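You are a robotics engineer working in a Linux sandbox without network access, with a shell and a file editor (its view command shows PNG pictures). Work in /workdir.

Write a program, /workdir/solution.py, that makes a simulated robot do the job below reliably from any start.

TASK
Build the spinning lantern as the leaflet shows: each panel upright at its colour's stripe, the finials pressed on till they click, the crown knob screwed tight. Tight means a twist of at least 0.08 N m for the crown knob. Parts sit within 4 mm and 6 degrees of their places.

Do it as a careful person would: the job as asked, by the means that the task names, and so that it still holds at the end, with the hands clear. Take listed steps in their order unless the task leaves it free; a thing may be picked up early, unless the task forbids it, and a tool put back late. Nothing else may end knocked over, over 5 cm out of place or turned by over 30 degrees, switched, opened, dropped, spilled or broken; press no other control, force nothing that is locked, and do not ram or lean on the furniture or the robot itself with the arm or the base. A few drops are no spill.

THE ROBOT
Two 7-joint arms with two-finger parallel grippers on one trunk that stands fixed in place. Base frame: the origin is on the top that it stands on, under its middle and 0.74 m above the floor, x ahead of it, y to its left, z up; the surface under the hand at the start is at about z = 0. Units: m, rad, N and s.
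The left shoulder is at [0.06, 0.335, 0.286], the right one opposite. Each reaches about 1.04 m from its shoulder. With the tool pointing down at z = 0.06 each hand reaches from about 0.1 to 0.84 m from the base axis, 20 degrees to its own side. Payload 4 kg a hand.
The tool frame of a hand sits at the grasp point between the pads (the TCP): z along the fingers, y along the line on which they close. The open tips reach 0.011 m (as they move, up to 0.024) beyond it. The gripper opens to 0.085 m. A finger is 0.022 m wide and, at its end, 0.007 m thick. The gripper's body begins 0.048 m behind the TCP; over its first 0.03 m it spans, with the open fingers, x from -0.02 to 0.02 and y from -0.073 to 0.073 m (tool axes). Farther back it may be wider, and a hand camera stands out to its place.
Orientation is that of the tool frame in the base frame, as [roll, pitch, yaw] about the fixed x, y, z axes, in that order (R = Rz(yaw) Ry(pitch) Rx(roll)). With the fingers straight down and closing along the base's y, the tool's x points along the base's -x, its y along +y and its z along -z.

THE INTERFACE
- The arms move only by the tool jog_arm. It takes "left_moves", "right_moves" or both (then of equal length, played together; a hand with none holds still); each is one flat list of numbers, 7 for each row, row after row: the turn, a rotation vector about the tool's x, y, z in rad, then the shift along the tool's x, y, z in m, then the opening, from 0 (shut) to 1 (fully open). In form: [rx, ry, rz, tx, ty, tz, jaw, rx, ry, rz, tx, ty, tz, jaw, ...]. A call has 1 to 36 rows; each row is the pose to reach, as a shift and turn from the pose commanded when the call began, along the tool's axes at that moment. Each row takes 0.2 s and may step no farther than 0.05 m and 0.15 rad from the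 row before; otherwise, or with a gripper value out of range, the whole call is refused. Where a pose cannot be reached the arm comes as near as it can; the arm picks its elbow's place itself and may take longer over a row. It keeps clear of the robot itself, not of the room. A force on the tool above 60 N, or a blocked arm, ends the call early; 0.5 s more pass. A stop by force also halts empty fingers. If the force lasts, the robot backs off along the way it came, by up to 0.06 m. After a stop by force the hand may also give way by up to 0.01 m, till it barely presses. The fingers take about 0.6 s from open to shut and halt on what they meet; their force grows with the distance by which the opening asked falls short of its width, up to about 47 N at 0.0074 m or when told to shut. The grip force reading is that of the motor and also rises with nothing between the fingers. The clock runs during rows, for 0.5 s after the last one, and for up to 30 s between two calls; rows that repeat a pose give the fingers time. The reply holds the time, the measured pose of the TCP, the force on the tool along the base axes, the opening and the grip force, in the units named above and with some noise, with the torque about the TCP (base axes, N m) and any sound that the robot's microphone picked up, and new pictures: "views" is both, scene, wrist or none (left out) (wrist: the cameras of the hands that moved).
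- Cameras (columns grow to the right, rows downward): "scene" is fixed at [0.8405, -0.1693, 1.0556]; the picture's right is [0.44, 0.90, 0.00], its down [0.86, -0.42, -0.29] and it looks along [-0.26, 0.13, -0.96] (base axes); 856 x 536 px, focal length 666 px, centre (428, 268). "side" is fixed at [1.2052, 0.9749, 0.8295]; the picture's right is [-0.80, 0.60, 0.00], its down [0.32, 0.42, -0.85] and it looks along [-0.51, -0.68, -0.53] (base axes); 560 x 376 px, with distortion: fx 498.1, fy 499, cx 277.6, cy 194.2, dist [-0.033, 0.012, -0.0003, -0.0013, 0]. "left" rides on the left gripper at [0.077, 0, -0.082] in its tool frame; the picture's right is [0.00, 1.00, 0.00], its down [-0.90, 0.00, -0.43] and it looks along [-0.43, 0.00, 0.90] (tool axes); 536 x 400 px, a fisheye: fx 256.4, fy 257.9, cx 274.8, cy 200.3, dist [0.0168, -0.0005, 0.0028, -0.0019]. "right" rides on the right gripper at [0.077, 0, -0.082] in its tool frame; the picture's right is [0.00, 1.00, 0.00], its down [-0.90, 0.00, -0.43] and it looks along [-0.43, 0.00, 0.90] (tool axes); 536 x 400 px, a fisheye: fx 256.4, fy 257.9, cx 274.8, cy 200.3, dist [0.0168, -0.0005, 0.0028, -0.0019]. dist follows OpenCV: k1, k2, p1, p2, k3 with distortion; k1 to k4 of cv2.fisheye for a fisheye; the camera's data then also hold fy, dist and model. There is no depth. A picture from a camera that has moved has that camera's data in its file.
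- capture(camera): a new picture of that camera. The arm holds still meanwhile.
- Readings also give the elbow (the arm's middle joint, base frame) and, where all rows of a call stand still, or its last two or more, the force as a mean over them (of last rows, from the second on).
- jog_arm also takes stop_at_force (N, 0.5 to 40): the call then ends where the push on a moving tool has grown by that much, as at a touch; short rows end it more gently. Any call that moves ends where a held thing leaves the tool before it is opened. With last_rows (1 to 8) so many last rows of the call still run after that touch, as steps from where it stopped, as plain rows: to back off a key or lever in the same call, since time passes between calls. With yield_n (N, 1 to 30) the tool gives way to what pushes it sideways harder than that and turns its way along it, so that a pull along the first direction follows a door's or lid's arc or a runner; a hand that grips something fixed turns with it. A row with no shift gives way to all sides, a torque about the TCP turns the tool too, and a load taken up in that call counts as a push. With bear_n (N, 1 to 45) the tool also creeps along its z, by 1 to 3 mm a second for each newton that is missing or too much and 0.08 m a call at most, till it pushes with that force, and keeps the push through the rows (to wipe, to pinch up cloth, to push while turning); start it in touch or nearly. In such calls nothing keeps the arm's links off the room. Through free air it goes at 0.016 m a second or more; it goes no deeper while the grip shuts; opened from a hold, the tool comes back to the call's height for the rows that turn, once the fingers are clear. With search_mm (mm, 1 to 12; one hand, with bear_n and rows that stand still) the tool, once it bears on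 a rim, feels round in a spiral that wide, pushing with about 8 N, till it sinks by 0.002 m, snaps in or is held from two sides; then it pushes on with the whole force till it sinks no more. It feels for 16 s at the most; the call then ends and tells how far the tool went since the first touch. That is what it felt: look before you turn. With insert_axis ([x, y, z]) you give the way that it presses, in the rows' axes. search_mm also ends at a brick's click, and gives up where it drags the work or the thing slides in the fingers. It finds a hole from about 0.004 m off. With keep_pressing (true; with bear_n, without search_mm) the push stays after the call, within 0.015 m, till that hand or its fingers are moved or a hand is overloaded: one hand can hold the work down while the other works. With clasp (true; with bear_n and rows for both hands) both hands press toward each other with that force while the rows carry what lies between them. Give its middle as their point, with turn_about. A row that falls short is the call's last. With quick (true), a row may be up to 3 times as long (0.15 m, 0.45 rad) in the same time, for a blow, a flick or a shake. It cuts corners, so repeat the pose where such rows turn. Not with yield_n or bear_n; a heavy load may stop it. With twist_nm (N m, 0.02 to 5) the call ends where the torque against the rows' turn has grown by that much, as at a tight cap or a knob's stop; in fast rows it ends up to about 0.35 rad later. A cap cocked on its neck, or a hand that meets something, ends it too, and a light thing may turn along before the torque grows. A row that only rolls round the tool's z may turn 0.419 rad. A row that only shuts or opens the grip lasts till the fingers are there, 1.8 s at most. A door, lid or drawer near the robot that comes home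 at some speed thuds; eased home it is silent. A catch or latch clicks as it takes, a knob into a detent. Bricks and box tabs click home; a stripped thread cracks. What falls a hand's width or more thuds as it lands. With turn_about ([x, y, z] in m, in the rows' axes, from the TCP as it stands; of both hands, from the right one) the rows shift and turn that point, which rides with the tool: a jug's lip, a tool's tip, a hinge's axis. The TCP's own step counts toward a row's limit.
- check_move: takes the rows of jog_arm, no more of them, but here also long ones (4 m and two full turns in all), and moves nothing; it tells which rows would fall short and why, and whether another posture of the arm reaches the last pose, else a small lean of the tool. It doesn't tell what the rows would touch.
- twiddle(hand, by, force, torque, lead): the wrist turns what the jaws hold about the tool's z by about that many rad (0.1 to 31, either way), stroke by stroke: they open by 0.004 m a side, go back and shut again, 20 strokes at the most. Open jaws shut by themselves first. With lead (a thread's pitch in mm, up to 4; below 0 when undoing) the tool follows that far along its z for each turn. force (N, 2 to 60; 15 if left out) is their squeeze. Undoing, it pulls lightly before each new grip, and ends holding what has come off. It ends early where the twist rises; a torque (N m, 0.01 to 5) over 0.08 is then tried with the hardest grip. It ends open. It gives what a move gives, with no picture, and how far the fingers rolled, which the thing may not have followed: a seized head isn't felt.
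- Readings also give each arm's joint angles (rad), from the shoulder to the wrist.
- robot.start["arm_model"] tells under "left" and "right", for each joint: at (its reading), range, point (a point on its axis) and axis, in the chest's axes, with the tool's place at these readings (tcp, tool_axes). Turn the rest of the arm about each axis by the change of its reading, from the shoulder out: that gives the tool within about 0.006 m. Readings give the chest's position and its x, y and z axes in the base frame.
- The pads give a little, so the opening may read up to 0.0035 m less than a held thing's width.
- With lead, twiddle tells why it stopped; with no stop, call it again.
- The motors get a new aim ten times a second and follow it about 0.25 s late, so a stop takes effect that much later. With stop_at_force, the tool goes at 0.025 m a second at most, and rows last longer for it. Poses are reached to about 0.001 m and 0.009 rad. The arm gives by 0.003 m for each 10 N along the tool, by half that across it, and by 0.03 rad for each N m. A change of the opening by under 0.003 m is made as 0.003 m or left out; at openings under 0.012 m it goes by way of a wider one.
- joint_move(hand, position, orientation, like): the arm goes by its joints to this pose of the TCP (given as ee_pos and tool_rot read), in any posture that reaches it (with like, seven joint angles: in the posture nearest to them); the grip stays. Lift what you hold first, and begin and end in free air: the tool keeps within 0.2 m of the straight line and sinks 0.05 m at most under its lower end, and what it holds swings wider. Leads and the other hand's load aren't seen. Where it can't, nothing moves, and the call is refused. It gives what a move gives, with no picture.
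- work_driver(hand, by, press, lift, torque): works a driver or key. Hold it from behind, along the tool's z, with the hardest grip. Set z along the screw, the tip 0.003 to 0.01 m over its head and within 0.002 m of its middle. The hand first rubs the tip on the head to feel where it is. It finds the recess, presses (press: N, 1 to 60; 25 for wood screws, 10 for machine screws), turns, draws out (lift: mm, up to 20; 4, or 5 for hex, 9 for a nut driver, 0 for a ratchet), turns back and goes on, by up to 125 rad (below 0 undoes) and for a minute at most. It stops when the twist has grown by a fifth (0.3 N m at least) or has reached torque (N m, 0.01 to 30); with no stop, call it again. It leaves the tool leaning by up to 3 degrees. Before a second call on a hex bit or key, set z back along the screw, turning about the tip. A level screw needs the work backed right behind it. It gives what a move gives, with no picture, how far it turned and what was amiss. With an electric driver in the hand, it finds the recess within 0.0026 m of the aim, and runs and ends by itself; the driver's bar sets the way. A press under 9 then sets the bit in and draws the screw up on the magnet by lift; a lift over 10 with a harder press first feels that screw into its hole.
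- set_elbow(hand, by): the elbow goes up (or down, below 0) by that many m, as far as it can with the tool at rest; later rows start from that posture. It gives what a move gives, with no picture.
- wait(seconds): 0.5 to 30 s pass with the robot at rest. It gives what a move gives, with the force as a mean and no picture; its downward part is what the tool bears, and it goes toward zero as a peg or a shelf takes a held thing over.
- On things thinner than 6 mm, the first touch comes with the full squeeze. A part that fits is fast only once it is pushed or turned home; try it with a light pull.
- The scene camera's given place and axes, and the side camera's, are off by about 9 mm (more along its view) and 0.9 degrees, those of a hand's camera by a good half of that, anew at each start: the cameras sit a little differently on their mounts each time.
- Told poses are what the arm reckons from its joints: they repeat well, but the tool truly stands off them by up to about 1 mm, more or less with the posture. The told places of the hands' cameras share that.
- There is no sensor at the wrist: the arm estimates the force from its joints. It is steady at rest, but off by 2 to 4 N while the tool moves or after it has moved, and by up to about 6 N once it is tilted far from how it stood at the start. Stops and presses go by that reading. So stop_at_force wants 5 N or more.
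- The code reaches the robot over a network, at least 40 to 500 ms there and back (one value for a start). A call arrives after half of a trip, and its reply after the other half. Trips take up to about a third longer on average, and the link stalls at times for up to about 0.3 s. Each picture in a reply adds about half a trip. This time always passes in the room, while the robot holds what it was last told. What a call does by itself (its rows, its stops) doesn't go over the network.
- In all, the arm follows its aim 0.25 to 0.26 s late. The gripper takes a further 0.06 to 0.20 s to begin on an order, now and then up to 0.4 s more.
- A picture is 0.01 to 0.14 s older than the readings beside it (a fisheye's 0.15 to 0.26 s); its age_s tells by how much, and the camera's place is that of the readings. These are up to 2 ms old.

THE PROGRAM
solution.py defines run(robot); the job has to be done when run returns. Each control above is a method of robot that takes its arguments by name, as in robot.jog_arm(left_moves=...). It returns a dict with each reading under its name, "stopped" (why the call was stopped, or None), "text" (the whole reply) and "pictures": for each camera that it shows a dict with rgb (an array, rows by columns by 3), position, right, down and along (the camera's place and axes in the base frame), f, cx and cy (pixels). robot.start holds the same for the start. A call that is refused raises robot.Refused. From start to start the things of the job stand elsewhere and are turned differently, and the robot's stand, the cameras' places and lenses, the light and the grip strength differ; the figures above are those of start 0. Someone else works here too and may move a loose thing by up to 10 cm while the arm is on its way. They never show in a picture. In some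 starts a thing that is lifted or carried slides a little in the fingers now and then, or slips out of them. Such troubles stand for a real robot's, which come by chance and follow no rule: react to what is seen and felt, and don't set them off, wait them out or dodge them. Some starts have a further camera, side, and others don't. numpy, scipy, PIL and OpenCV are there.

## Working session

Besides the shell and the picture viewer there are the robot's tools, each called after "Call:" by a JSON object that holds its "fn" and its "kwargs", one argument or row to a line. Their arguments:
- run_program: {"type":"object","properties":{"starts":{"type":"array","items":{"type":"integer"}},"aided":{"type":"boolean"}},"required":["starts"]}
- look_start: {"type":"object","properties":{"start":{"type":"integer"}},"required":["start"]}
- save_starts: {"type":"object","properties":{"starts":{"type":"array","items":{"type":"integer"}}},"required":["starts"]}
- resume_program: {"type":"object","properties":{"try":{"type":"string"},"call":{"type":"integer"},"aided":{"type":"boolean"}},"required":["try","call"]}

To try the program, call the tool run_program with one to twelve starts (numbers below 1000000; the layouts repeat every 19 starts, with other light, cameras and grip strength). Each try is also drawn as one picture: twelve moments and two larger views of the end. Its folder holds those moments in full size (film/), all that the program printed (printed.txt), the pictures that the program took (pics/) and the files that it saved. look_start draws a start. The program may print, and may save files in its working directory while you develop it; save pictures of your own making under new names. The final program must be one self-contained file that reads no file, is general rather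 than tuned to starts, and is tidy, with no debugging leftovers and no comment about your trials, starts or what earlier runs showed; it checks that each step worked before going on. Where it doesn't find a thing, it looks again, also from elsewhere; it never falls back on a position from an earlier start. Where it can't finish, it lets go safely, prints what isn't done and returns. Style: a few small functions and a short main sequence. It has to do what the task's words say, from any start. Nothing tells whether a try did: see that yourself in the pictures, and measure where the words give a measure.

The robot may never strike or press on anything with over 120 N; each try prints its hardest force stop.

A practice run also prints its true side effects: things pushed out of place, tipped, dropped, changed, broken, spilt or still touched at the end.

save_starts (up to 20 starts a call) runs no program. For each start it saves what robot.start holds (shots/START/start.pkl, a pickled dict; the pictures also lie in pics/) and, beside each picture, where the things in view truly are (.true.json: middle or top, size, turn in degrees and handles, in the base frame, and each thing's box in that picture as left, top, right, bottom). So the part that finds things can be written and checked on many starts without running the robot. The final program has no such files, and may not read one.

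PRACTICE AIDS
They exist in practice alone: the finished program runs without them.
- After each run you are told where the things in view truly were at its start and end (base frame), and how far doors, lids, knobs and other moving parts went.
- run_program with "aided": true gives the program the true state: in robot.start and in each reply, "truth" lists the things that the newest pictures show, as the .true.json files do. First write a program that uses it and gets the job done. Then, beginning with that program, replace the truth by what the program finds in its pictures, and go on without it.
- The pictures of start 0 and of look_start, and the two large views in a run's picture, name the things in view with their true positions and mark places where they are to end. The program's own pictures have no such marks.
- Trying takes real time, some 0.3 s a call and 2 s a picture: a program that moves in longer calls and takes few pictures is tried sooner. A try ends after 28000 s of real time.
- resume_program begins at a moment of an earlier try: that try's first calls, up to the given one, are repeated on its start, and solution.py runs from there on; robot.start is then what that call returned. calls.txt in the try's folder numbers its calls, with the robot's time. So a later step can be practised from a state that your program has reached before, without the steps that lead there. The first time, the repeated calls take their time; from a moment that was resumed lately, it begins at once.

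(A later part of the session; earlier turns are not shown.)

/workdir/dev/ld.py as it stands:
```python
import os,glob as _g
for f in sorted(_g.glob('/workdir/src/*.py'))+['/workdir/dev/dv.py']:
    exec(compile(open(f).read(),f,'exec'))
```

```bash
cd /workdir && cat src/e_bench.py src/f_plan.py
```

```text
# ---------------------------------------------------------------- the bench

FIELD = np.array([[0.1, -0.7], [0.9, 0.8]])
BOARD = 8 * MM
HAND_SKIN = skin(HAND, 9 * MM)
SLOT = [block(None, (-12, 12), (-38, 38), (0, 20))]
TRAY = [block(None, (-130, 130), (-15, 15), (0, 26)), block(None, (-130, 130), (15, 229), (0, 8))]
ON_TRAY = (POST, SPINDLE, ROOF, FINIAL, KNOB)
ROOM = 0.04  # between the two hands


class Trouble(Exception):
    """A step that can't be finished."""


def cells(points):
    return tuple(((points[:, :2].clip(*FIELD) - FIELD[0]) / CELL).round().astype(int).T)


def survey_poses(arm):
    near, far = (0.22, 0.44) if arm.side > 0 else (-0.12, -0.32)
    return [hand_pose((x, y, 0.22), np.pi) for x, y in ((0.64, near), (0.5, near), (0.5, far), (0.64, far))]


def half_table(arm):
    return TABLE.clip((0, -0.05), None) if arm.side > 0 else TABLE.clip(None, (1, 0.15))


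def rested(part, pose):
    """The pose, set down on the table or on a board if it is nearly there."""
    lowest = apply(pose, part.bulk.points)[:, 2].min()
    error = lowest - (BOARD if lowest > BOARD / 2 else 0)
    return pose if part.racked or abs(error) > 3 * MM else raised(pose, -error)


class Bench:
    """The arms and all that stands before them."""

    def __init__(self, robot):
        readings = dict(robot.start)
        self.robot, self.arms = robot, [Arm(robot, name, readings) for name in ("right", "left")]
        self.plinth, self.tray, self.loose, self.built = None, None, [], []
        # The leaflet leans back from the near edge of the work.
        x = np.arange(FIELD[0, 0], FIELD[1, 0] + CELL, CELL)
        self.ground = np.tile(np.interp(x, (0.27, 0.405), (0.28, 0))[:, None], cells(FIELD)[1][1] + 1).astype(np.float32)

    def other(self, arm):
        return self.arms[arm.side < 0]

    def near(self, thing):
        """The things that may hide a thing."""
        return [other for other in self.built[1:] + self.loose if other is not thing and np.linalg.norm(other.middle - thing.middle) < 0.17]

    def move_lantern(self, pose):
        change = pose @ inv(self.plinth.pose)
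        for thing in self.built:
            thing.pose = change @ thing.pose

    def add_fixture(self, solids, pose):
        points = apply(pose, skin(solids, CELL / 2))
        np.maximum.at(self.ground, cells(points), points[:, 2])

    def relief(self, margin, without=None):
        """The height of everything over each spot, widened by the margin. Till they are found, parts may stand anywhere."""
        heights = np.maximum(self.ground, 0 if self.built else 0.155)
        for thing in self.loose + self.built:
            if thing is not without:
                np.maximum.at(heights, cells(thing.skin), thing.skin[:, 2])
        size = 2 * round(margin / CELL) + 1
        return cv2.dilate(heights, cv2.getStructuringElement(cv2.MORPH_ELLIPSE, (size, size)))

    def way(self, arm, goal):
        """Corners up, across and down to the goal, or to as near over it as is safe, even for a load that has slid in the fingers.

        Half way the hand straightens and draws in if the direct way strains the arm."""
        relief = self.relief(14 * MM)
        body = np.vstack([HAND_SKIN, skin(fingers(arm.gap)), skin(fingers(arm.opening))])
        droop = np.zeros(len(body))
        if arm.load:
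            part = arm.load.part
            body, droop = np.vstack([body, arm.load.skin]), np.r_[droop, np.full(len(part.skin), 0.8 * (part.size[2] - part.tips))]

        def safe_level(poses):
            return 14 * MM + max(pose[2, 3] + np.max(relief[cells(points)] + droop - points[:, 2]) for pose in poses for points in [apply(pose, body)])

        goal = raised(goal, max(0, safe_level([goal]) - goal[2, 3]))
        direct = arm.path(arm.aim, goal, 0.015)
        middle = upright(direct[len(direct) // 2])
        inward = unit(arm.shoulder - middle[:3, 3]) * (1, 1, 0)
        ways = []
        for vias in ([], [middle], [shift(*inward * 0.05) @ middle]):
            level = safe_level([arm.aim] + arm.through([*vias, goal], 0.015))
            start, *others = [raised(pose, max(0, level - pose[2, 3])) for pose in (arm.aim, *vias, goal)]
            ways.append([start] * int(level > arm.aim[2, 3]) + others + [goal] * int(level > goal[2, 3]))
        return min(ways, key=lambda corners: max(0.8, *map(arm.strain, arm.through(corners, 0.03))) + 0.1 * len(corners))

    def travel(self, arm, goal):
        """Takes a hand to the goal; the other one first goes to rest if it is in the way."""
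        other = self.other(arm)
        for attempt in range(3):
            corners = self.way(arm, goal)
            crowded = attempt or min(apart(pose, other.aim) for pose in arm.through(corners, 0.03)) < ROOM
            if crowded and goal is not arm.rest and not other.load:
                self.travel(other, other.rest)
            if arm.move(*corners) or (arm.load and not arm.holds(arm.load.part)):
                return
            arm.move(raised(arm.aim, 0.02))
        raise Trouble(f"the {arm.name} arm's way is blocked")

    def park(self):
        for arm in self.arms:
            self.travel(arm, arm.rest)

    def look_from(self, arm, poses):
        views = []
        for pose in poses:
            self.travel(arm, pose)
            views.append(arm.snap())
        return views

    def calibrate(self, arm, seed):
        """Looks at the plinth from all round and at the arm's side of the table, and fits the plinth and the hand camera's seat.

        Gives the views, or none if the plinth is not near the seed."""
        ring = [hand_pose(seed[:3, 3] + (0, 0, height), yaw * DEG * arm.side) @ shift(x=-back)
                for yaw, height, back in ((25, 0.26, 0), (100, 0.22, 0.02), (265, 0.22, 0.02), (180, 0.2, 0.04))]
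        views = self.look_from(arm, ring)
        starts = likely_places(views, PLINTH, around(seed[:3, 3], 0.14), 1)
        found = refit(views, PLINTH, starts[0], (14, 12, 8, 6)) if starts else None
        if not found or np.linalg.norm((found.pose - seed)[:2, 3]) > 0.03:
            return self.calibrate(arm, found.pose) if found and found.support > 0.15 else []
        arm.move(raised(ring[-1], -0.09))
        views.append(arm.snap())
        arm.move(ring[-1])
        views += self.look_from(arm, survey_poses(arm))
        found, camera = fit_camera(views, found.pose)
        log('calibrated', arm.name, s6(found.pose), found.support, s6(inv(MOUNT) @ camera))  #DBG
        if found.support < 0.6:
            return []
        self.plinth, arm.camera = Thing(PLINTH, found.pose), camera
        return views

    def survey(self):
        """Finds the plinth and the loose parts."""
        self.park()
        picture = self.robot.capture(camera="scene")["pictures"]["scene"]
        camera = np.vstack([np.array([picture[key] for key in ("right", "down", "along", "position")]).T, (0, 0, 0, 1)])
        seeds, views = likely_places([View(picture, camera)], PLINTH, TABLE, 3), {}
        for arm in self.arms:
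            views[arm] = next(filter(None, (self.calibrate(arm, seed) for seed in seeds)), None)
            if not views[arm]:
                raise Trouble("the plinth was not found")
            seeds = [self.plinth.pose] + seeds
        self.built = [self.plinth]
        for part in KIT:
            for arm in self.arms_for(part):
                self.note(part, views[arm], half_table(arm))
        for part in (POST, *PANELS.values()):
            if self.missing(part):
                self.look_for(part)
        self.add_racks()

    def arms_for(self, part):
        return self.arms[::-1] if part in ON_TRAY else self.arms

    def add_racks(self):
        """The panels stand in slots, with a cabinet beyond them, and the posts squarely in a row along the edge of a tray."""
        for thing in self.loose:
            if thing.part in PANELS.values():
                self.add_fixture(SLOT, thing.pose)
                for arm in self.arms:
                    arm.bound = thing.pose[1, 3] - 0.18
        row = np.array([thing.pose[:2, 3] for thing in self.loose if thing.part in (POST, SPINDLE)])
        if len(row) > 2:
            along = np.linalg.svd(row - row.mean(0))[2][0]
            self.tray = shift(*(row.min(0) + row.max(0)) / 2) @ turn(z=np.arctan(along[1] / along[0]))
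            self.add_fixture(TRAY, self.tray)
            for thing in self.loose:
                if thing.part is POST:
                    thing.pose = shift(*thing.pose[:3, 3]) @ turn(z=yaw_of(self.tray))

    def missing(self, part):
        return KIT[part] - sum(thing.part is part for thing in self.loose + self.built)

    def note(self, part, views, zone):
        """Adds the missing parts of a kind that the views show in the zone, and gives them."""
        things = search(views, part, zone, self.loose + self.built, self.missing(part)) if self.missing(part) else []
        for thing in things:
            log('found', part.name, s6(thing.pose), round(thing.support, 2))  #DBG
            thing.pose = rested(part, thing.pose)
        self.loose += things
        return things

    def look_for(self, part, point=None):
        """Searches for missing parts of a kind, round a point, if there is one, and then all over the table; gives those it finds."""
        things = []
        if point is not None:
            spots = [np.r_[point[:2] + step, 0.19].clip((0.47, self.arms[0].bound + 0.05, 0), (0.66, 0.5, 1))
                     for step in ((-0.06, -0.05), (-0.06, 0.05), (0.02, 0))]
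            views = self.look_from(self.arms[int(point[1] > self.plinth.pose[1, 3])], [hand_pose(spot, np.pi) for spot in spots])
            things = self.note(part, views, around(point, 0.15).clip(*TABLE))
        for arm in self.arms_for(part):
            things = things or self.note(part, self.look_from(arm, survey_poses(arm)), half_table(arm))
        return things


# ---------------------------------------------------------------- planning a grip

PAD = 11 * MM  # half a finger's width
PINCH = 8 * MM  # from the finger tips to the middle of the grip
PLAY = 12 * MM  # by which the fingers open wider than a part
CROWDING = {2 * MM: 8, 4 * MM: 1.5, 8 * MM: 0.5, 14 * MM: 0.15}  # the cost of coming so near to another thing
CARRY = 0.17  # the height at which a part passes over all others
ROCK = 18 * DEG  # from this tilt a small round part rocks onto its foot by itself


class Plan:
    """Which arm takes a thing, its hand's pose in the thing's frame, and the thing's pose at the goal."""

    def __init__(self, cost, arm, thing, grip, goal):
        self.cost, self.arm, self.thing, self.grip, self.goal = cost, arm, thing, grip, goal


class Rating:
    """Rates a hand's pose by the strain on the arm and by how near the open hand comes to other things."""

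    def __init__(self, bench, thing, carry):
        self.reliefs, self.carry = [(bench.relief(margin, thing), cost) for margin, cost in CROWDING.items()], carry
        self.body = np.vstack([HAND_SKIN, skin(fingers(thing.part.width + PLAY), 4 * MM)])
        self.headroom = np.where(np.arange(len(self.body)) < len(HAND_SKIN), 20 * MM, -0.5 * MM)

    def __call__(self, arm, pose, grip):
        hand = pose @ grip
        strain = max(arm.strain(hand), arm.strain(raised(hand, max(0, self.carry - pose[2, 3]))))
        if strain > 20:
            return strain + 10
        points = apply(hand, self.body)
        spots, heights = cells(points), points[:, 2] - self.headroom
        return strain + 3 * abs(hand[2, 1]) + sum(cost for relief, cost in self.reliefs if np.any(relief[spots] > heights))


def crossing(arm, thing):
    """The cost of reaching over to the other arm's side."""
    return np.interp(thing.pose[1, 3] * arm.side, (-0.45, -0.3, 0, 0.1), (10, 2, 0.2, 0))


def grip_pose(part, yaw, lean, aside):
    """The hand's pose in the part's frame, leaning about the line on which the fingers close."""
    tips = shift(aside, 0, part.tips + PAD * abs(np.sin(lean))) @ shift(x=-PINCH * np.sin(lean))
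    return turn(z=yaw) @ tips @ turn(y=lean) @ DOWN @ shift(z=-finger_reach(part.width))


def grip_sets(part):
    """Lists of grips that differ in their yaw alone, each with its cost and those yaws."""
    flat = part in PANELS.values()
    yaws = np.array([90, 270] if flat else range(0, 360, 90 if part is POST else 15)) * DEG
    for lean in (0,) if part is KNOB else (0, 10, -10, 20, -20, 30, -30, 40, -40):
        for aside in (0, 20 * MM, -20 * MM) if flat else (0,):
            yield (lean / 30) ** 2 * (1.3 if lean > 0 else 1) + 15 * abs(aside), yaws, [grip_pose(part, yaw, lean * DEG, aside) for yaw in yaws]


def plan_carry(bench, thing, goal):
    """The easiest way to bring a standing thing to the goal, or to a pose that looks the same."""
    rate, period, plans = Rating(bench, thing, CARRY), thing.part.period, []
    for arm in bench.arms:
        for cost, yaws, grips in grip_sets(thing.part):
            cost += crossing(arm, thing)
            if not plans or cost < min(plan.cost for plan in plans):
                take, put = (np.array([rate(arm, pose, grip) for grip in grips]) for pose in (thing.pose, goal))
                turns = yaws - yaws[:, None]
                costs = take[:, None] + put + (1000 * np.abs(wrap(turns, period)) if period else 0)
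                first, last = np.unravel_index(costs.argmin(), costs.shape)
                plans.append(Plan(cost + costs.min(), arm, thing, grips[first], goal @ turn(z=turns[first, last])))
    return min(plans, key=lambda plan: plan.cost)


def belly_down(pose):
    """A round part's pose, turned about its axis so that its x points up."""
    return pose @ turn(z=np.arctan2(pose[2, 1], pose[2, 0]))


def lying_grips(part, tilts, edges):
    """Grips on a lying part, in its belly-down frame, with the wrist tilted toward its tip and the fingers' edge so far from its foot."""
    for tilt, edge in zip(tilts, edges):
        up = PAD * abs(np.sin(tilt)) - 7 * MM
        for flip in (0, np.pi):
            yield shift(up, 0, edge + PAD * np.cos(tilt)) @ turn(y=np.pi / 2 - tilt) @ DOWN @ turn(z=flip) @ shift(z=-finger_reach(part.width))


def free_spots(bench, thing):
    """Level places for a small part: on the tray, else where it lies."""
    spots = [] if bench.tray is None else apply(bench.tray, [(x, y, BOARD) for x in (-0.07, -0.03, 0.01, 0.05) for y in (0.09, 0.14, 0.19)])
    relief = bench.relief(36 * MM, thing)
    return [shift(*spot) for spot in spots if relief[cells(spot[None])] < BOARD + MM] or [shift(*thing.middle[:2], thing.skin[:, 2].min())]


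def plan_stand(bench, thing):
    """The easiest way to set a lying round part on its foot, or else to lay it down where that can be done."""
    part, rate, plans = thing.part, Rating(bench, thing, 0.05), []
    thing.pose, spots = belly_down(thing.pose), free_spots(bench, thing)
    tipped = shift(x=-part.width / 2) @ turn(y=-ROCK) @ shift(x=part.width / 2)
    standing = [spot @ turn(z=yaw * DEG) @ tipped for spot in spots for yaw in range(0, 360, 30)]
    lying = [spot @ shift(z=part.width / 2) @ turn(z=-np.pi / 2) @ turn(y=-np.pi / 2) for spot in spots]
    tilts = np.array([22, 30, 38, 46]) * DEG
    edges = (2 * MM - (part.width / 2 - 7 * MM + 2 * PAD * np.sin(tilts)) * np.sin(ROCK)) / np.cos(ROCK)
    options = [(0, lying_grips(part, tilts, edges), standing)]
    options += [(2.5 + 100 * edge, lying_grips(part, np.arange(-30, 31, 15) * DEG, [edge] * 5), lying) for edge in (-3 * MM, 2 * MM, 6 * MM)]
    for cost, grips, goals in options:
        takes = [(cost + crossing(arm, thing) + rate(arm, thing.pose, grip), arm, grip) for grip in grips for arm in bench.arms]
        for take, arm, grip in sorted(takes, key=lambda take: take[0])[:4]:
            plans += [Plan(take + rate(arm, goal, grip), arm, thing, grip, goal) for goal in goals]
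    return min(plans, key=lambda plan: plan.cost)


def plan_watch(watcher, hands, target):
    """A pose from which a hand's camera sees a target under the other hand, best along the line on which that one's fingers close."""
    options = []
    for bearing, distance, height, side in product(np.arange(30, 151, 15) * DEG * watcher.side, (0.2, 0.24, 0.28), (0.15, 0.22), (1, -1)):
        out, height = np.array([np.cos(bearing), np.sin(bearing), 0]), height + max(0, 0.12 - target[2])
        roll = turn(x=side * (np.arctan2(distance, height) - 33 * DEG))
        pose = hand_pose(target + out * distance + UP * height, bearing - side * np.pi / 2) @ roll @ shift(-0.037, 0, 0.0815)
        crowding = np.interp(min(apart(pose, hand) for hand in hands), (ROOM, 1.5 * ROOM), (20, 0)) + np.interp(pose[0, 3], (0.33, 0.38), (5, 0))
        options.append((watcher.strain(pose) + crowding + 5 * np.hypot(distance, height) - 3 * min(0.85, abs(out @ hands[-1][:3, 1])), pose))
    return min(options, key=lambda option: option[0])[1]
```

```bash
cd /workdir && cat src/g_job.py; cat dev/dbg.py; cat dev/build.sh
```

```text
# ---------------------------------------------------------------- picking

class Slip(Exception):
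    """A part has left the fingers."""


def check_hold(arm):
    if not arm.holds(arm.load.part):
        raise Slip


def is_lying(thing):
    return tilt_of(thing.pose) > 1


def sight(bench, arm, thing):
    """Looks whether a loose thing is still there, and refines its pose."""
    part, view = thing.part, arm.snap().behind(bench.near(thing))
    twist = 0.5 if part is POST else 20
    found = refit([view], part, thing.pose, rise=0.5, twist=twist)
    note_fit('sight', view, part, thing.pose, found)  #DBG
    if found.support < 0.5 or found.count < 20:
        return False
    both = refit([view] + thing.views, part, found.pose, (3, 2, 2), rise=0.5, twist=twist)
    note_fit('both', view, part, thing.pose, both)  #DBG
    still = np.linalg.norm(Thing(part, both.pose).middle - Thing(part, found.pose).middle) < 4 * MM and both.support > 0.5
    pose, thing.views = (both.pose, thing.views + [view]) if still else (found.pose, [view])
    if not part.period:
        pose = belly_down(pose) if is_lying(thing) else pose @ turn(z=yaw_of(inv(pose) @ thing.pose))
    thing.pose = rested(part, pose)
    return True


def grab(bench, plan):
    """Grips the thing as planned and draws it steadily up; tells whether the hand has it."""
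    arm, thing, part = plan.arm, plan.thing, plan.thing.part
    hand = thing.pose @ plan.grip
    back = unit(UP - hand[2, 1] * hand[:3, 1])
    clear = shift(*back * (thing.skin[:, 2].max() - apply(hand, skin(fingers(part.width)))[:, 2].min() + 20 * MM)) @ hand
    arm.move(clear)
    arm.feel((hand, 5 * MM))
    if arm.pose[2, 3] - hand[2, 3] < 2.5 * MM:
        arm.grip(part.width - part.squeeze)
        if arm.holds(part):
            # The fingers centre and square the part, but only across the line on which they close.
            error = to_six(inv(arm.pose) @ hand) * (1, 0, 1, 0, 1, 0)
            arm.move(clear, step=8 * MM)
            if arm.holds(part):
                arm.load = Thing(part, from_six(error) @ inv(plan.grip))
                bench.loose.remove(thing)
                return True
    log('  ! grab failed')  #DBG
    arm.grip(part.width + PLAY)
    arm.move(clear, step=0.02)
    return False


def let_go(arm):
    """Opens the fingers and draws them up off the part."""
    part = arm.load.part
    rise = arm.held.skin[:, 2].max() - apply(arm.pose, skin(fingers(part.width)))[:, 2].min() + 25 * MM
    arm.load = None
    arm.grip(max(part.width + 11 * MM, 14 * MM))
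    arm.move(raised(arm.aim, rise), step=0.02)


def set_down(bench, arm, goal):
    """Sets the held part down outside the lantern."""
    part, hand = arm.load.part, goal @ inv(arm.load.pose)
    bench.travel(arm, raised(hand, 0.02))
    check_hold(arm)
    arm.feel((raised(hand, 8 * MM), 5 * MM), (raised(hand, -4 * MM), 1.5 * MM), force=6)
    log('   stood at %.1f' % ((arm.pose - hand)[2, 3] * 1e3))  #DBG
    let_go(arm)
    if abs(tilt_of(goal) - ROCK) < DEG:
        goal = shift(*apply(goal, (-part.width / 2, 0, 0)) + unit(goal[:3, 0] * (1, 1, 0)) * part.width / 2)
    bench.loose.append(Thing(part, goal))


def pick(bench, part, goal):
    """Takes a part of the kind in the way that suits the goal, standing it up first if it lies; gives the plan."""
    fresh = []
    for _ in range(10):
        things = [thing for thing in bench.loose if thing.part is part] or bench.look_for(part)
        plans = [plan_carry(bench, thing, goal) for thing in things if not is_lying(thing)] or [plan_stand(bench, thing) for thing in things]
        if not plans:
            raise Trouble(f"no {part.name} was found")
        plan = min(plans, key=lambda plan: plan.cost)
        arm, thing = plan.arm, plan.thing
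        log('PICK', part.name, arm.name, 'cost %.2f' % plan.cost, 'grip', s6(plan.grip), 'at', s6(thing.pose), 'goal', s6(plan.goal))  #DBG
        arm.opening = min(part.width + PLAY, WIDEST)
        bench.travel(arm, raised(thing.pose @ plan.grip, 0.045 if is_lying(thing) else part.size[2] - part.tips + 0.03))
        if not sight(bench, arm, thing) and thing not in fresh:
            log('  ! not sighted')  #DBG
            bench.loose.remove(thing)
            fresh = bench.look_for(part, thing.middle)
            continue
        fresh = []
        if grab(bench, plan):
            if not is_lying(thing):
                return plan
            set_down(bench, arm, plan.goal)
    raise Trouble(f"the {part.name} could not be picked up")


# ---------------------------------------------------------------- measuring at the lantern

def needs_watcher(part):
    """Tells whether the part stands so far out of the fingers that the other hand's camera can see how it hangs."""
    return part.size.max() > 0.05


def look(bench, arm, part):
    """The hands' pictures of the lantern. The first updates its pose, and the other is brought in line with that."""
    base = inv(bench.plinth.pose)
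    model = [Solid(apply(base @ thing.pose, solid.points), solid.tint) for thing in bench.built for solid in thing.part.solids]
    views, lined_up = [], []
    for eye in [arm, bench.other(arm)][:1 + needs_watcher(part)]:
        view, other = eye.snap(), bench.other(eye)
        view.hands.append((HAND + fingers(other.gap), other.pose))
        views.append(view.behind(bench.loose + ([arm.held] if arm.load else [])))
        found = fit([view], model, shift(*bench.plinth.pose[:2, 3]) @ turn(z=yaw_of(bench.plinth.pose)), (2, 2, 0.3, 0.05, 0.05, 1.5))
        note_fit('lantern', view, PLINTH, bench.plinth.pose, found)  #DBG
        if found.support > 0.4 and found.count > 60:
            if lined_up:
                view.pose = bench.plinth.pose @ inv(found.pose) @ view.pose
            else:
                bench.move_lantern(found.pose)
            lined_up.append(view)
    if not lined_up:
        follow_plinth(bench, views)
    return views


def follow_plinth(bench, views):
    """Finds the plinth again after it has been moved."""
    places = likely_places(views, PLINTH, around(bench.plinth.middle, 0.14), 2)
    found = max((refit(views, PLINTH, place, (14, 12, 8, 6, 4, 3, 2)) for place in places), key=lambda found: found.support, default=None)
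    log('  ! lantern not seen', found and (s6(found.pose), found.support, found.count))  #DBG
    if found and found.support > 0.5 and found.count > 100:
        bench.move_lantern(found.pose)


def fit_load(bench, arm, views):
    """Finds how the part sits in the fingers: it may have slid down and swung about the pads."""
    part, pose = arm.load.part, arm.held.pose
    views = [view.behind(bench.built) for view in views]
    pads = arm.pose @ shift(z=finger_reach(arm.gap) - PINCH)
    swings = [pads @ turn(y=angle * DEG) @ inv(pads) for angle in ((0, -5, 5) if part.size[2] > 0.1 else (0,))]
    starts = [raised(swing @ pose, -drop) for drop in np.arange(0, part.size[2] - part.tips, 6 * MM) for swing in swings]
    fits = [fit(views, part.solids, start, (2, 0.5, 3, 0.4, 3, 0.4), (6, 4, 3), pads) for start in starts]
    best = max(fits, key=lambda found: found.support + 0.03 * (found is fits[0]))
    found = fit(views, part.solids, best.pose, (1.5, 0.4, 1.5, 0.4, 2, 0.4), (3, 2, 2), pads)
    for view in views: note_fit('load', view, part, pose, found)  #DBG
    log('   in hand change', s6(inv(pads) @ found.pose @ inv(pose) @ pads), 'first %.2f' % fits[0].support)  #DBG
    if found.support > 0.35:
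        arm.load.pose = inv(arm.pose) @ found.pose


def host_offset(bench, arm, views, seat):
    """How far the tops of the seat's hosts stand off their places."""
    offsets = []
    for host in (host.thing for host in seat.hosts):
        top, screens = (0, 0, host.part.size[2]), bench.near(host) + [arm.held]
        found = fit([view.behind(screens) for view in views], host.part.solids, host.pose, (0.8, 0.8, 0.3, 0.7, 0.7, 2), (6, 4, 3, 2, 2))
        for view in views: note_fit('host', view, host.part, host.pose, found)  #DBG
        offsets.append((apply(found.pose, top) - apply(host.pose, top)) * (found.support > 0.4 and found.count > 15))
    log('   offsets', (np.array(offsets) * 1e3).round(1).tolist())  #DBG
    return np.mean(offsets, axis=0) * (1, 1, 0) if offsets else np.zeros(3)


def shows_seated(bench, views, thing):
    """Tells whether the views show the thing where it belongs."""
    found = fit([view.behind(bench.near(thing)) for view in views], thing.part.solids, thing.pose, (1.5, 1.5, 1.5, 1.5, 1.5, 2))
    for view in views: note_fit('placed', view, thing.part, thing.pose, found)  #DBG
    error = inv(thing.pose) @ found.pose
    return found.support > 0.4 and found.count > 12 and np.linalg.norm(error[:3, 3]) < 3.5 * MM and tilt_of(error) < 5 * DEG


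# ---------------------------------------------------------------- placing

NUDGES = np.array([(0, 0, 0), (0, 0, 0), (1.3, 0, 0), (-1.3, 0, 0), (0, 1.3, 0), (0, -1.3, 0)]) * MM
THREAD = 5.7 * MM  # how far the knob goes down its thread


class Seat:
    """A part's place on the plinth. entry is how far above it the part meets what guides it: the hosts, or else the plinth."""

    def __init__(self, part, pose, entry, hosts=()):
        self.part, self.pose, self.entry, self.hosts, self.thing = part, pose, entry * MM, hosts, None


def post_watcher(bench, arm, seat, home):
    """Brings the free hand's camera to bear on the mouth of the seat, if there is a way."""
    watcher, mouth = bench.other(arm), apply(bench.plinth.pose @ seat.pose, (0, 0, seat.entry + 0.01))
    with suppress(Trouble):
        bench.travel(watcher, plan_watch(watcher, [arm.aim, raised(home, seat.entry), home], mouth))


def lower(arm, home, entry, offset):
    """Lowers the part through the mouth of its seat, which stands off by the offset; tells whether it touched down."""
    mouth = shift(*offset) @ raised(home, entry)
    level = max(arm.aim[2, 3], mouth[2, 3] + 16 * MM)
    arm.move(*[raised(pose, level - pose[2, 3]) for pose in (arm.aim, mouth)], raised(mouth, 16 * MM))
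    touched = arm.feel((raised(mouth, 6 * MM), 5 * MM), (raised(mouth, -6 * MM), 2 * MM), (raised(home, 5 * MM), 5 * MM), (raised(home, -7 * MM), 2 * MM))
    log('   height %.1f' % ((arm.pose - home)[2, 3] * 1e3), 'lateral', (arm.pose - home)[:2, 3] * 1e3)  #DBG
    check_hold(arm)
    return touched


def insert(bench, plan, seat):
    """Brings the held part into its seat; tells whether it sits there. It draws the part back and measures anew when it catches."""
    arm, spot = plan.arm, inv(bench.plinth.pose) @ plan.goal

    def home():
        return bench.plinth.pose @ spot @ inv(arm.load.pose)

    def is_home():
        return -6 * MM < (arm.pose - home())[2, 3] < 3 * MM

    for nudge in NUDGES:
        bench.travel(arm, shift(*unit(home()[:3, 0] * (1, 1, 0)) * -0.035) @ raised(home(), seat.entry + 0.02))
        check_hold(arm)
        if needs_watcher(seat.part):
            post_watcher(bench, arm, seat, home())
        views = look(bench, arm, seat.part)
        check_hold(arm)
        fit_load(bench, arm, views)
        arm.heard = ""
        touched = lower(arm, home(), seat.entry, host_offset(bench, arm, views, seat) + nudge)
        if touched and not is_home():
            fit_load(bench, arm, look(bench, arm, seat.part))
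            log('  ! caught; now height %.1f' % ((arm.pose - home())[2, 3] * 1e3))  #DBG
        if touched and is_home():
            return True
        arm.move(raised(arm.aim, max(0, (home() - arm.aim)[2, 3] + seat.entry) + 16 * MM), step=8 * MM)
    return False


def click_finial(arm, finial):
    """Presses on the finial's tip with the shut fingers, harder each time, till it clicks."""
    arm.grip(0)
    tip = apply(finial.pose, (0, 0, FINIAL.size[2]))
    hand = shift(*(tip - apply(arm.aim, (0, 0, finger_reach(0))))) @ arm.aim
    inward = unit((arm.shoulder - tip) * (1, 1, 0))
    for forces in ((16, 24, 32, 40), (40, 15)):
        if "snap" not in arm.heard:
            arm.move(raised(hand, 8 * MM))
            arm.feel((raised(hand, -6 * MM), 2 * MM))
            log('   tip at %.1f' % ((arm.pose - hand)[2, 3] * 1e3))  #DBG
        for force in forces:
            if "snap" not in arm.heard:
                arm.feel((shift(*(0.15 * inward - UP) * 0.04) @ arm.aim, 2.5 * MM), force=force)
    arm.move(raised(hand, 25 * MM))
    finial.pose = raised(finial.pose, -1.3 * MM)
    return "snap" in arm.heard


def screw_knob(bench, arm):
    """Turns the knob down its thread; tells whether it came tight at the thread's end."""
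    start = arm.pose
    for _ in range(5):
        reason = arm.read(bench.robot.twiddle(hand=arm.name, by=31, force=30, torque=0.13, lead=1))
        arm.aim, arm.opening = arm.pose, arm.gap
        st(arm, 'twiddle', True)  #DBG
        if reason:
            return "torque" in reason and (start - arm.pose)[2, 3] > THREAD / 2
    return False


def confirm(bench, arm, thing):
    """Looks whether a thing sits in its place under the hand, if need be from two more sides."""
    if np.linalg.norm(arm.pose[:2, 3] - thing.middle[:2]) > 0.08:
        return False
    for aside in (None, 0.05, -0.1):
        if aside:
            bench.travel(arm, raised(upright(arm.aim), 0.01) @ shift(y=aside))
        if shows_seated(bench, look(bench, arm, thing.part), thing):
            return True
    log('  ! not confirmed')  #DBG
    return False


def mount(bench, seat):
    """Fetches a part for the seat and fits it, beginning again if it slips out or won't go in."""
    save_state(bench, seat)  #DBG
    part = seat.part
    for _ in range(5):
        thing, fast = Thing(part, bench.plinth.pose @ seat.pose), None
        try:
            plan = pick(bench, part, thing.pose)
            arm = plan.arm
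            if not insert(bench, plan, seat):
                log('  ! put back')  #DBG
                set_down(bench, arm, plan.thing.pose)
                continue
            fast = part is not KNOB or screw_knob(bench, arm)
            let_go(arm)
        except Slip:
            arm = next(arm for arm in bench.arms if arm.load)
            log('SLIP', part.name, s6(arm.pose))  #DBG
            arm.load = None
            arm.grip(part.width + PLAY)
        spot = arm.pose[:3, 3]
        thing.pose = raised(bench.plinth.pose @ seat.pose, -THREAD * (part is KNOB and bool(fast)))
        if confirm(bench, arm, thing) or (not bench.look_for(part, spot) and fast):
            seat.thing = thing
            bench.built.append(thing)
            if part is FINIAL and not click_finial(arm, thing):
                print("Not done: a finial did not click")
            if part is KNOB and not fast:
                print("Not done: the crown knob is not tight")
            return
    raise Trouble(f"the {part.name} could not be fitted")


# ---------------------------------------------------------------- the leaflet

def leaflet(bench):
    """The seats in the leaflet's order; of like parts, the one farthest from the left shoulder comes first."""
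    corners = sorted(CORNERS, key=lambda corner: -np.linalg.norm(apply(bench.plinth.pose, np.r_[corner, 0] * MM) - bench.arms[1].shoulder))
    lights = [Seat(LIGHT, shift(x * MM, 0, 18 * MM), 8) for x in (28, -28)]
    spindle = Seat(SPINDLE, shift(z=8.5 * MM), 17.5)
    drum = Seat(DRUM, shift(z=71 * MM), 56.5, [spindle])
    vane = Seat(VANE, shift(z=111 * MM), 16.5, [drum])
    posts = [Seat(POST, shift(x * MM, y * MM, 10 * MM), 16) for x, y in corners]
    panels = [Seat(part, STRIPES[tint] @ shift(55 * MM, 0, 26 * MM), 110.5, [post for post in posts if post.pose[:3, 3] @ STRIPES[tint][:3, 0] > 0])
              for tint, part in PANELS.items()]
    roof = Seat(ROOF, shift(z=136.3 * MM), 16, posts)
    finials = [Seat(FINIAL, raised(post.pose, 132.5 * MM), 10, [post]) for post in posts]
    return [*lights, spindle, drum, vane, *posts, *panels, roof, *finials, Seat(KNOB, shift(z=156.3 * MM + THREAD), 4.3, [roof])]


def build(bench):
    try:
        if bench.plinth is None:
            bench.survey()
            bench.seats = leaflet(bench)
        for seat in bench.seats:
            if seat.thing is None:
                mount(bench, seat)
    except Trouble as trouble:
        print("Not done:", trouble)
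    bench.park()


def run(robot):
    build(Bench(robot))


import pickle
def A(*a): return np.array(a,float)
def s6(p): 
    s=to_six(p); return '[%.1f %.1f %.1f | %.1f %.1f %.1f]'%(*(s[:3]*1e3),*(s[3:]/DEG))
np.set_printoptions(precision=4,suppress=True,linewidth=200)
NV=[0]
def keep(H,view):
    NV[0]+=1; view.n=NV[0]
    log('  view',NV[0],H.name)
    with open('views%d.pkl'%(NV[0]//50),'ab') as f:
        pickle.dump(dict(n=NV[0],rgb=view.rgb.astype(np.uint8),focal=view.focal,centre=view.centre,fisheye=view.fisheye,tool=view.tool,camera=H.camera,gap=H.gap,hand=H.name),f)
def note_fit(label,view,part,pose,found,blockers=None):
    log('  fit',label,part.name,'v%d'%view.n,'sup %.2f/%d'%(found.support,found.count),'d',s6(inv(pose)@found.pose),'at',s6(found.pose))
    with open('fits.pkl','ab') as f:
        pickle.dump(dict(label=label,n=view.n,part=part.name,start=pose,pose=found.pose,support=found.support,blockers=[([(s.points,s.tint) for s in b],w) for b,w in view.blockers]),f)
def log(*a):
    with open('log.txt','a') as f: print(*a,file=f)
def st(H,label='',full=False):
    new={k:v for k,v in H.reply.items() if not k.startswith(('left','right','chest')) and k not in('stopped','text','time','pictures','truth') and v}
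    q=H.reply[H.name+'_joint angles']; why=H.reply['stopped'] or ''
    if 'as much as was asked' in why: why='TOUCH '+why[11:17]
    log('   ',H.name[0],'#%d'%CALLS[0],label,'t',H.reply['time'],'p',H.pose[:3,3],'err',s6(inv(H.aim)@H.pose),'gap',H.gap,H.reply[H.name+'_gripper_force'],'F',np.array(H.reply[H.name+'_ft_force']),'q6 %.1f q7 %.1f ey %.2f'%(q[5],q[6],H.reply[H.name+'_elbow'][1]),why[:200],new or '')
    if full: log('      TEXT',' | '.join(l for l in H.reply['text'].split('\n') if not l.startswith(('left_','right_','chest','time')))[:700], H.reply[H.name+'_moment'])
CALLS=[0]
class Counted:
    def __init__(s,r): s.r=r; s.start=r.start; s.Refused=r.Refused
    def __getattr__(s,n):
        f=getattr(s.r,n)
        def g(**k):
            CALLS[0]+=1; return f(**k)
        return g
import io,base64,zlib,traceback,time
ALLP={p.name:p for p in [PLINTH,*KIT]}
def flat(bench):
    T={id(t):i for i,t in enumerate(bench.loose+bench.built)}
    return dict(calls=CALLS[0],nv=NV[0],things=[(t.part.name,t.pose) for t in bench.loose+bench.built],nloose=len(bench.loose),ground=bench.ground.astype(np.float16),tray=bench.tray,
        arms=[dict(camera=a.camera,aim=a.aim,opening=a.opening,bound=a.bound) for a in bench.arms],seats=[(s.pose,T.get(id(s.thing))) for s in bench.seats])
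def save_state(bench,seat):
    i=bench.seats.index(seat); log('STEP',i,seat.part.name,'call',CALLS[0],'cpu %.0f'%time.process_time(),'wall %.0f'%(time.time()-T0))
    open('state%02d.pkz'%i,'wb').write(zlib.compress(pickle.dumps(flat(bench))))
def restore(bench,d):
    CALLS[0]=d['calls']; NV[0]=d['nv']; T=[Thing(ALLP[n],p) for n,p in d['things']]
    bench.loose,bench.built=T[:d['nloose']],T[d['nloose']:]; bench.plinth=bench.built[0]; bench.ground=d['ground'].astype(np.float32); bench.tray=d['tray']
    for a,e in zip(bench.arms,d['arms']): a.__dict__.update(e)
    bench.seats=leaflet(bench)
    for s in bench.seats:
        for p,i in d['seats']:
            if i is not None and T[i].part is s.part and np.linalg.norm((p-s.pose)[:3,3])<.005: s.thing=T[i]
RESUME=None
T0=time.time()
def run(robot):
    bench=Bench(Counted(robot))
    if RESUME: restore(bench,pickle.loads(zlib.decompress(base64.b64decode(RESUME))))
    try: build(bench)
    except Exception:
        log(traceback.format_exc()); print(traceback.format_exc()[-400:])
    log('END wall %.0f'%(time.time()-T0))
#!/bin/bash
# usage: build.sh [extra files appended]
cd /workdir && cat src/*.py "$@" > solution.py && python3 -m py_compile solution.py && wc -l solution.py
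```

```bash
cd /workdir; ls dev; cat dev/mock.py; cat dev/resume.sh
```

```text
base0.py
build.sh
cal.pkl
collect.py
corr0.pkl
crop.py
dbg.py
dv.py
ld.py
mock.py
mont.py
resume.sh
seg.sh
show.py
src_008
src_012
sum.sh
v0.py
# kinematic mock for catching Python errors and timing the planners: mock.py rundir step [nsteps]
import os,sys,pickle,time
os.makedirs('/tmp/mock',exist_ok=True); os.system('rm -f /tmp/mock/*')
exec(open('/workdir/dev/ld.py').read())
d=rundir(sys.argv[1]); step=int(sys.argv[2]); n=int(sys.argv[3]) if len(sys.argv)>3 else 99
os.chdir('/tmp/mock'); exec(open('/workdir/dev/dbg.py').read())
class Mock:
    class Refused(Exception): pass
    def __init__(s):
        s.start=pickle.load(open('/workdir/shots/0/start.pkl','rb')); s.r={k:v for k,v in s.start.items()}; s.r['stopped']=None; s.r['text']=''; s.t=0
    def arm(s,h): return next(a for a in B.arms if a.name==h)
    def put(s,h,p):
        s.r[h+'_ee_pos']=p[:3,3].copy(); s.r[h+'_tool_rot']=Rotation.from_matrix(p[:3,:3]).as_euler('xyz')
    def jog_arm(s,**k):
        h='left' if 'left_moves' in k else 'right'; rows=np.array(k[h+'_moves']).reshape(-1,7); a=s.arm(h)
        assert len(rows)<=36
        P=[np.eye(4)]+[from_six(r[[3,4,5,0,1,2]]) for r in rows]
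        for p,q in zip(P,P[1:]):
            e=to_six(inv(p)@q); assert np.linalg.norm(e[:3])<=.0501 and np.linalg.norm(e[3:])<=.1501,e
        p=a.aim@P[-1]; s.r['stopped']=None; s.r['heard']=None
        if 'stop_at_force' in k and a.load: p=raised(p,.007); s.r['stopped']='touch'
        if k.get('stop_at_force',0)>10: s.r['heard']='snap'; p=a.aim; s.r['stopped']='touch'
        s.put(h,p); s.r['time']+=.2*len(rows)+.7
        w=W[0]; op=rows[-1,6]*WIDEST
        s.r[h+'_finger_gap']=max(op,w); s.r[h+'_gripper_force']=30 if op<w else 0
        return dict(s.r)
    def capture(s,camera): return dict(pictures=s.r['pictures'],stopped=None,text='')
    def twiddle(s,hand,**k):
        s.put(hand,raised(s.arm(hand).aim,-.0057)); return dict(s.r,stopped='torque')
W=[0]
R=Mock(); B=Bench(Counted(R)); st0=pickle.loads(zlib.decompress(open(d+'/state%02d.pkz'%step,'rb').read()))
for a in st0['arms']: a['bound']=a.get('bound',-0.5)
restore(B,st0)
for a in B.arms: R.put(a.name,a.aim); a.readings.update(R.r)
_fit=fit
def fit(views,solids,start,*a,**k):
    f=_fit(views,solids,start,*a,**k); return Fit(start,.9,200)
_pick=pick
def pick(b,part,goal):
    W[0]=part.width; return _pick(b,part,goal)
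_pw=plan_watch
def plan_watch(w,hands,t):
    p=_pw(w,hands,t); print('   watch',w.name,(p[:3,3]*1e3).round(),'strain %.2f room %.0f along %.2f'%(w.strain(p),1e3*min(apart(p,h) for h in hands),abs(unit(p[:2,3]-t[:2])@hands[-1][:2,1])),'wrist y %.2f'%apply(p,(0,0,-WRIST))[1]); return p
def keep(H,v): v.n=0
def note_fit(*a): pass
for seat in [s for s in B.seats if s.thing is None][:n]:
    t0=time.process_time(); t1=R.r['time']; mount(B,seat); print(seat.part.name,'cpu %.1f sim %.0f'%(time.process_time()-t0,R.r['time']-t1))
B.park()
#!/bin/bash
# usage: resume.sh run_dir step [extra]  -> builds solution.py that resumes there, prints the call number
cd /workdir; f=$(printf "%s/state%02d.pkz" $1 $2); echo "RESUME='$(base64 -w0 $f)'" > /tmp/res.py; dev/build.sh dev/dbg.py /tmp/res.py $3; grep "^STEP $2 " $1/log.txt
```

View /workdir/start0/pics/000_scene.png

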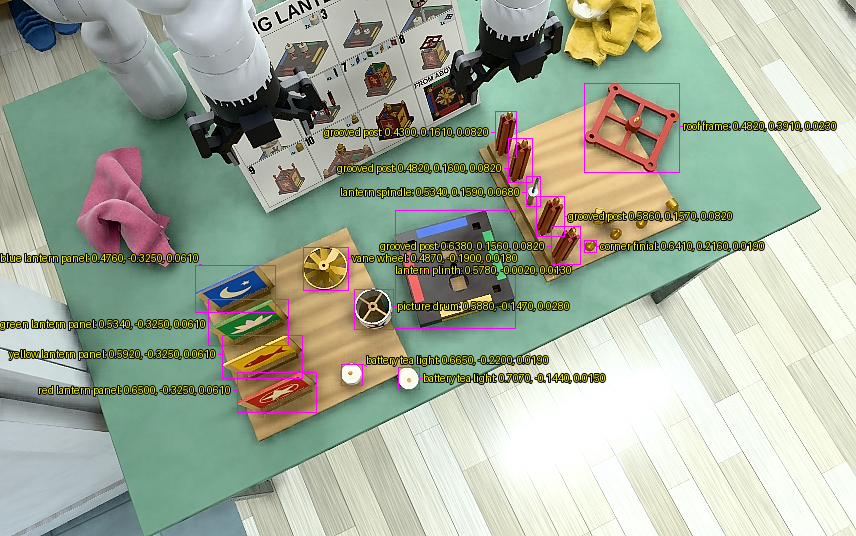

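```bash
cd /workdir && ls runs | sed 's/_start.*//' | uniq -c | tr '\n' ' '; echo; for r in runs/01[0-2]_*; do echo "$r: steps $(grep -c '^STEP' $r/log.txt) $(grep -E '^SLIP|grab failed|not sighted' $r/log.txt | cut -c1-60 | tr '\n' ';')"; done; grep -h -A1 twiddle runs/012_start24/log.txt | cut -c1-900
```

```text
      1 002       1 003       1 004       3 005      12 006       3 007      12 008      12 009      12 010       1 011      12 012 
runs/010_start20: steps 0 
runs/010_start21: steps 0 
runs/010_start22: steps 0 
runs/010_start24: steps 0 
runs/010_start25: steps 0 
runs/010_start27: steps 0 
runs/010_start28: steps 0 
runs/010_start29: steps 0 
runs/010_start30: steps 0 
runs/010_start31: steps 0 
runs/010_start32: steps 0 
runs/010_start44: steps 0 
runs/011_start25: steps 6 
runs/012_start20: steps 19   ! not sighted;
runs/012_start21: steps 19   ! not sighted;SLIP finial [603.5 120.2 198.0 | -175.5 39.1 -0.1];  ! not sighted;  ! not sighted;  ! not sighted;  ! not sighted;
runs/012_start22: steps 10 SLIP blue panel [508.0 -129.2 292.1 | -157.3 -86.9 -0.1];
runs/012_start24: steps 19 
runs/012_start25: steps 19   ! not sighted;
runs/012_start27: steps 19 
runs/012_start28: steps 19   ! not sighted;
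runs/012_start29: steps 19   ! not sighted;
runs/012_start30: steps 19   ! grab failed;  ! not sighted;  ! not sighted;
runs/012_start31: steps 12 
runs/012_start32: steps 13 
runs/012_start44: steps 11 SLIP green panel [515.2 -139.7 292.5 | 165.1 69.1 0.4];
    l #396 twiddle t 835.6 p [0.607  0.0131 0.1887] err [0.0 0.0 0.0 | -0.0 -0.0 0.0] gap 0.0389 0.1 F [ 2.3 -0.2  0.5] q6 1.5 q7 2.7 ey 0.24  {'fingers rolled': 15.533, 'strokes': 6}
      TEXT fingers rolled: 15.533 | strokes: 6 [-0.04, 0.47, -0.14]
    l #397 twiddle t 894.8 p [0.6075 0.015  0.1873] err [-0.0 -0.0 0.0 | -0.0 -0.0 -0.0] gap 0.0384 0.1 F [2.  0.5 0.2] q6 1.4 q7 2.8 ey 0.24  {'fingers rolled': 12.566, 'strokes': 5}
      TEXT fingers rolled: 12.566 | strokes: 5 [-0.19, 0.4, -0.08]
    l #398 twiddle t 958.4 p [0.6061 0.0149 0.1869] err [0.0 -0.0 0.0 | 0.0 0.0 0.0] gap 0.0384 0.1 F [ 1.3 -0.3  0.1] q6 1.4 q7 0.3 ey 0.19 the twist at the wrist rose to the torque asked for {'fingers rolled': 9.652, 'strokes': 6}
      TEXT fingers rolled: 9.652 | strokes: 6 | stopped: the twist at the wrist rose to the torque asked for [0.14, 0.34, 0.0]
```

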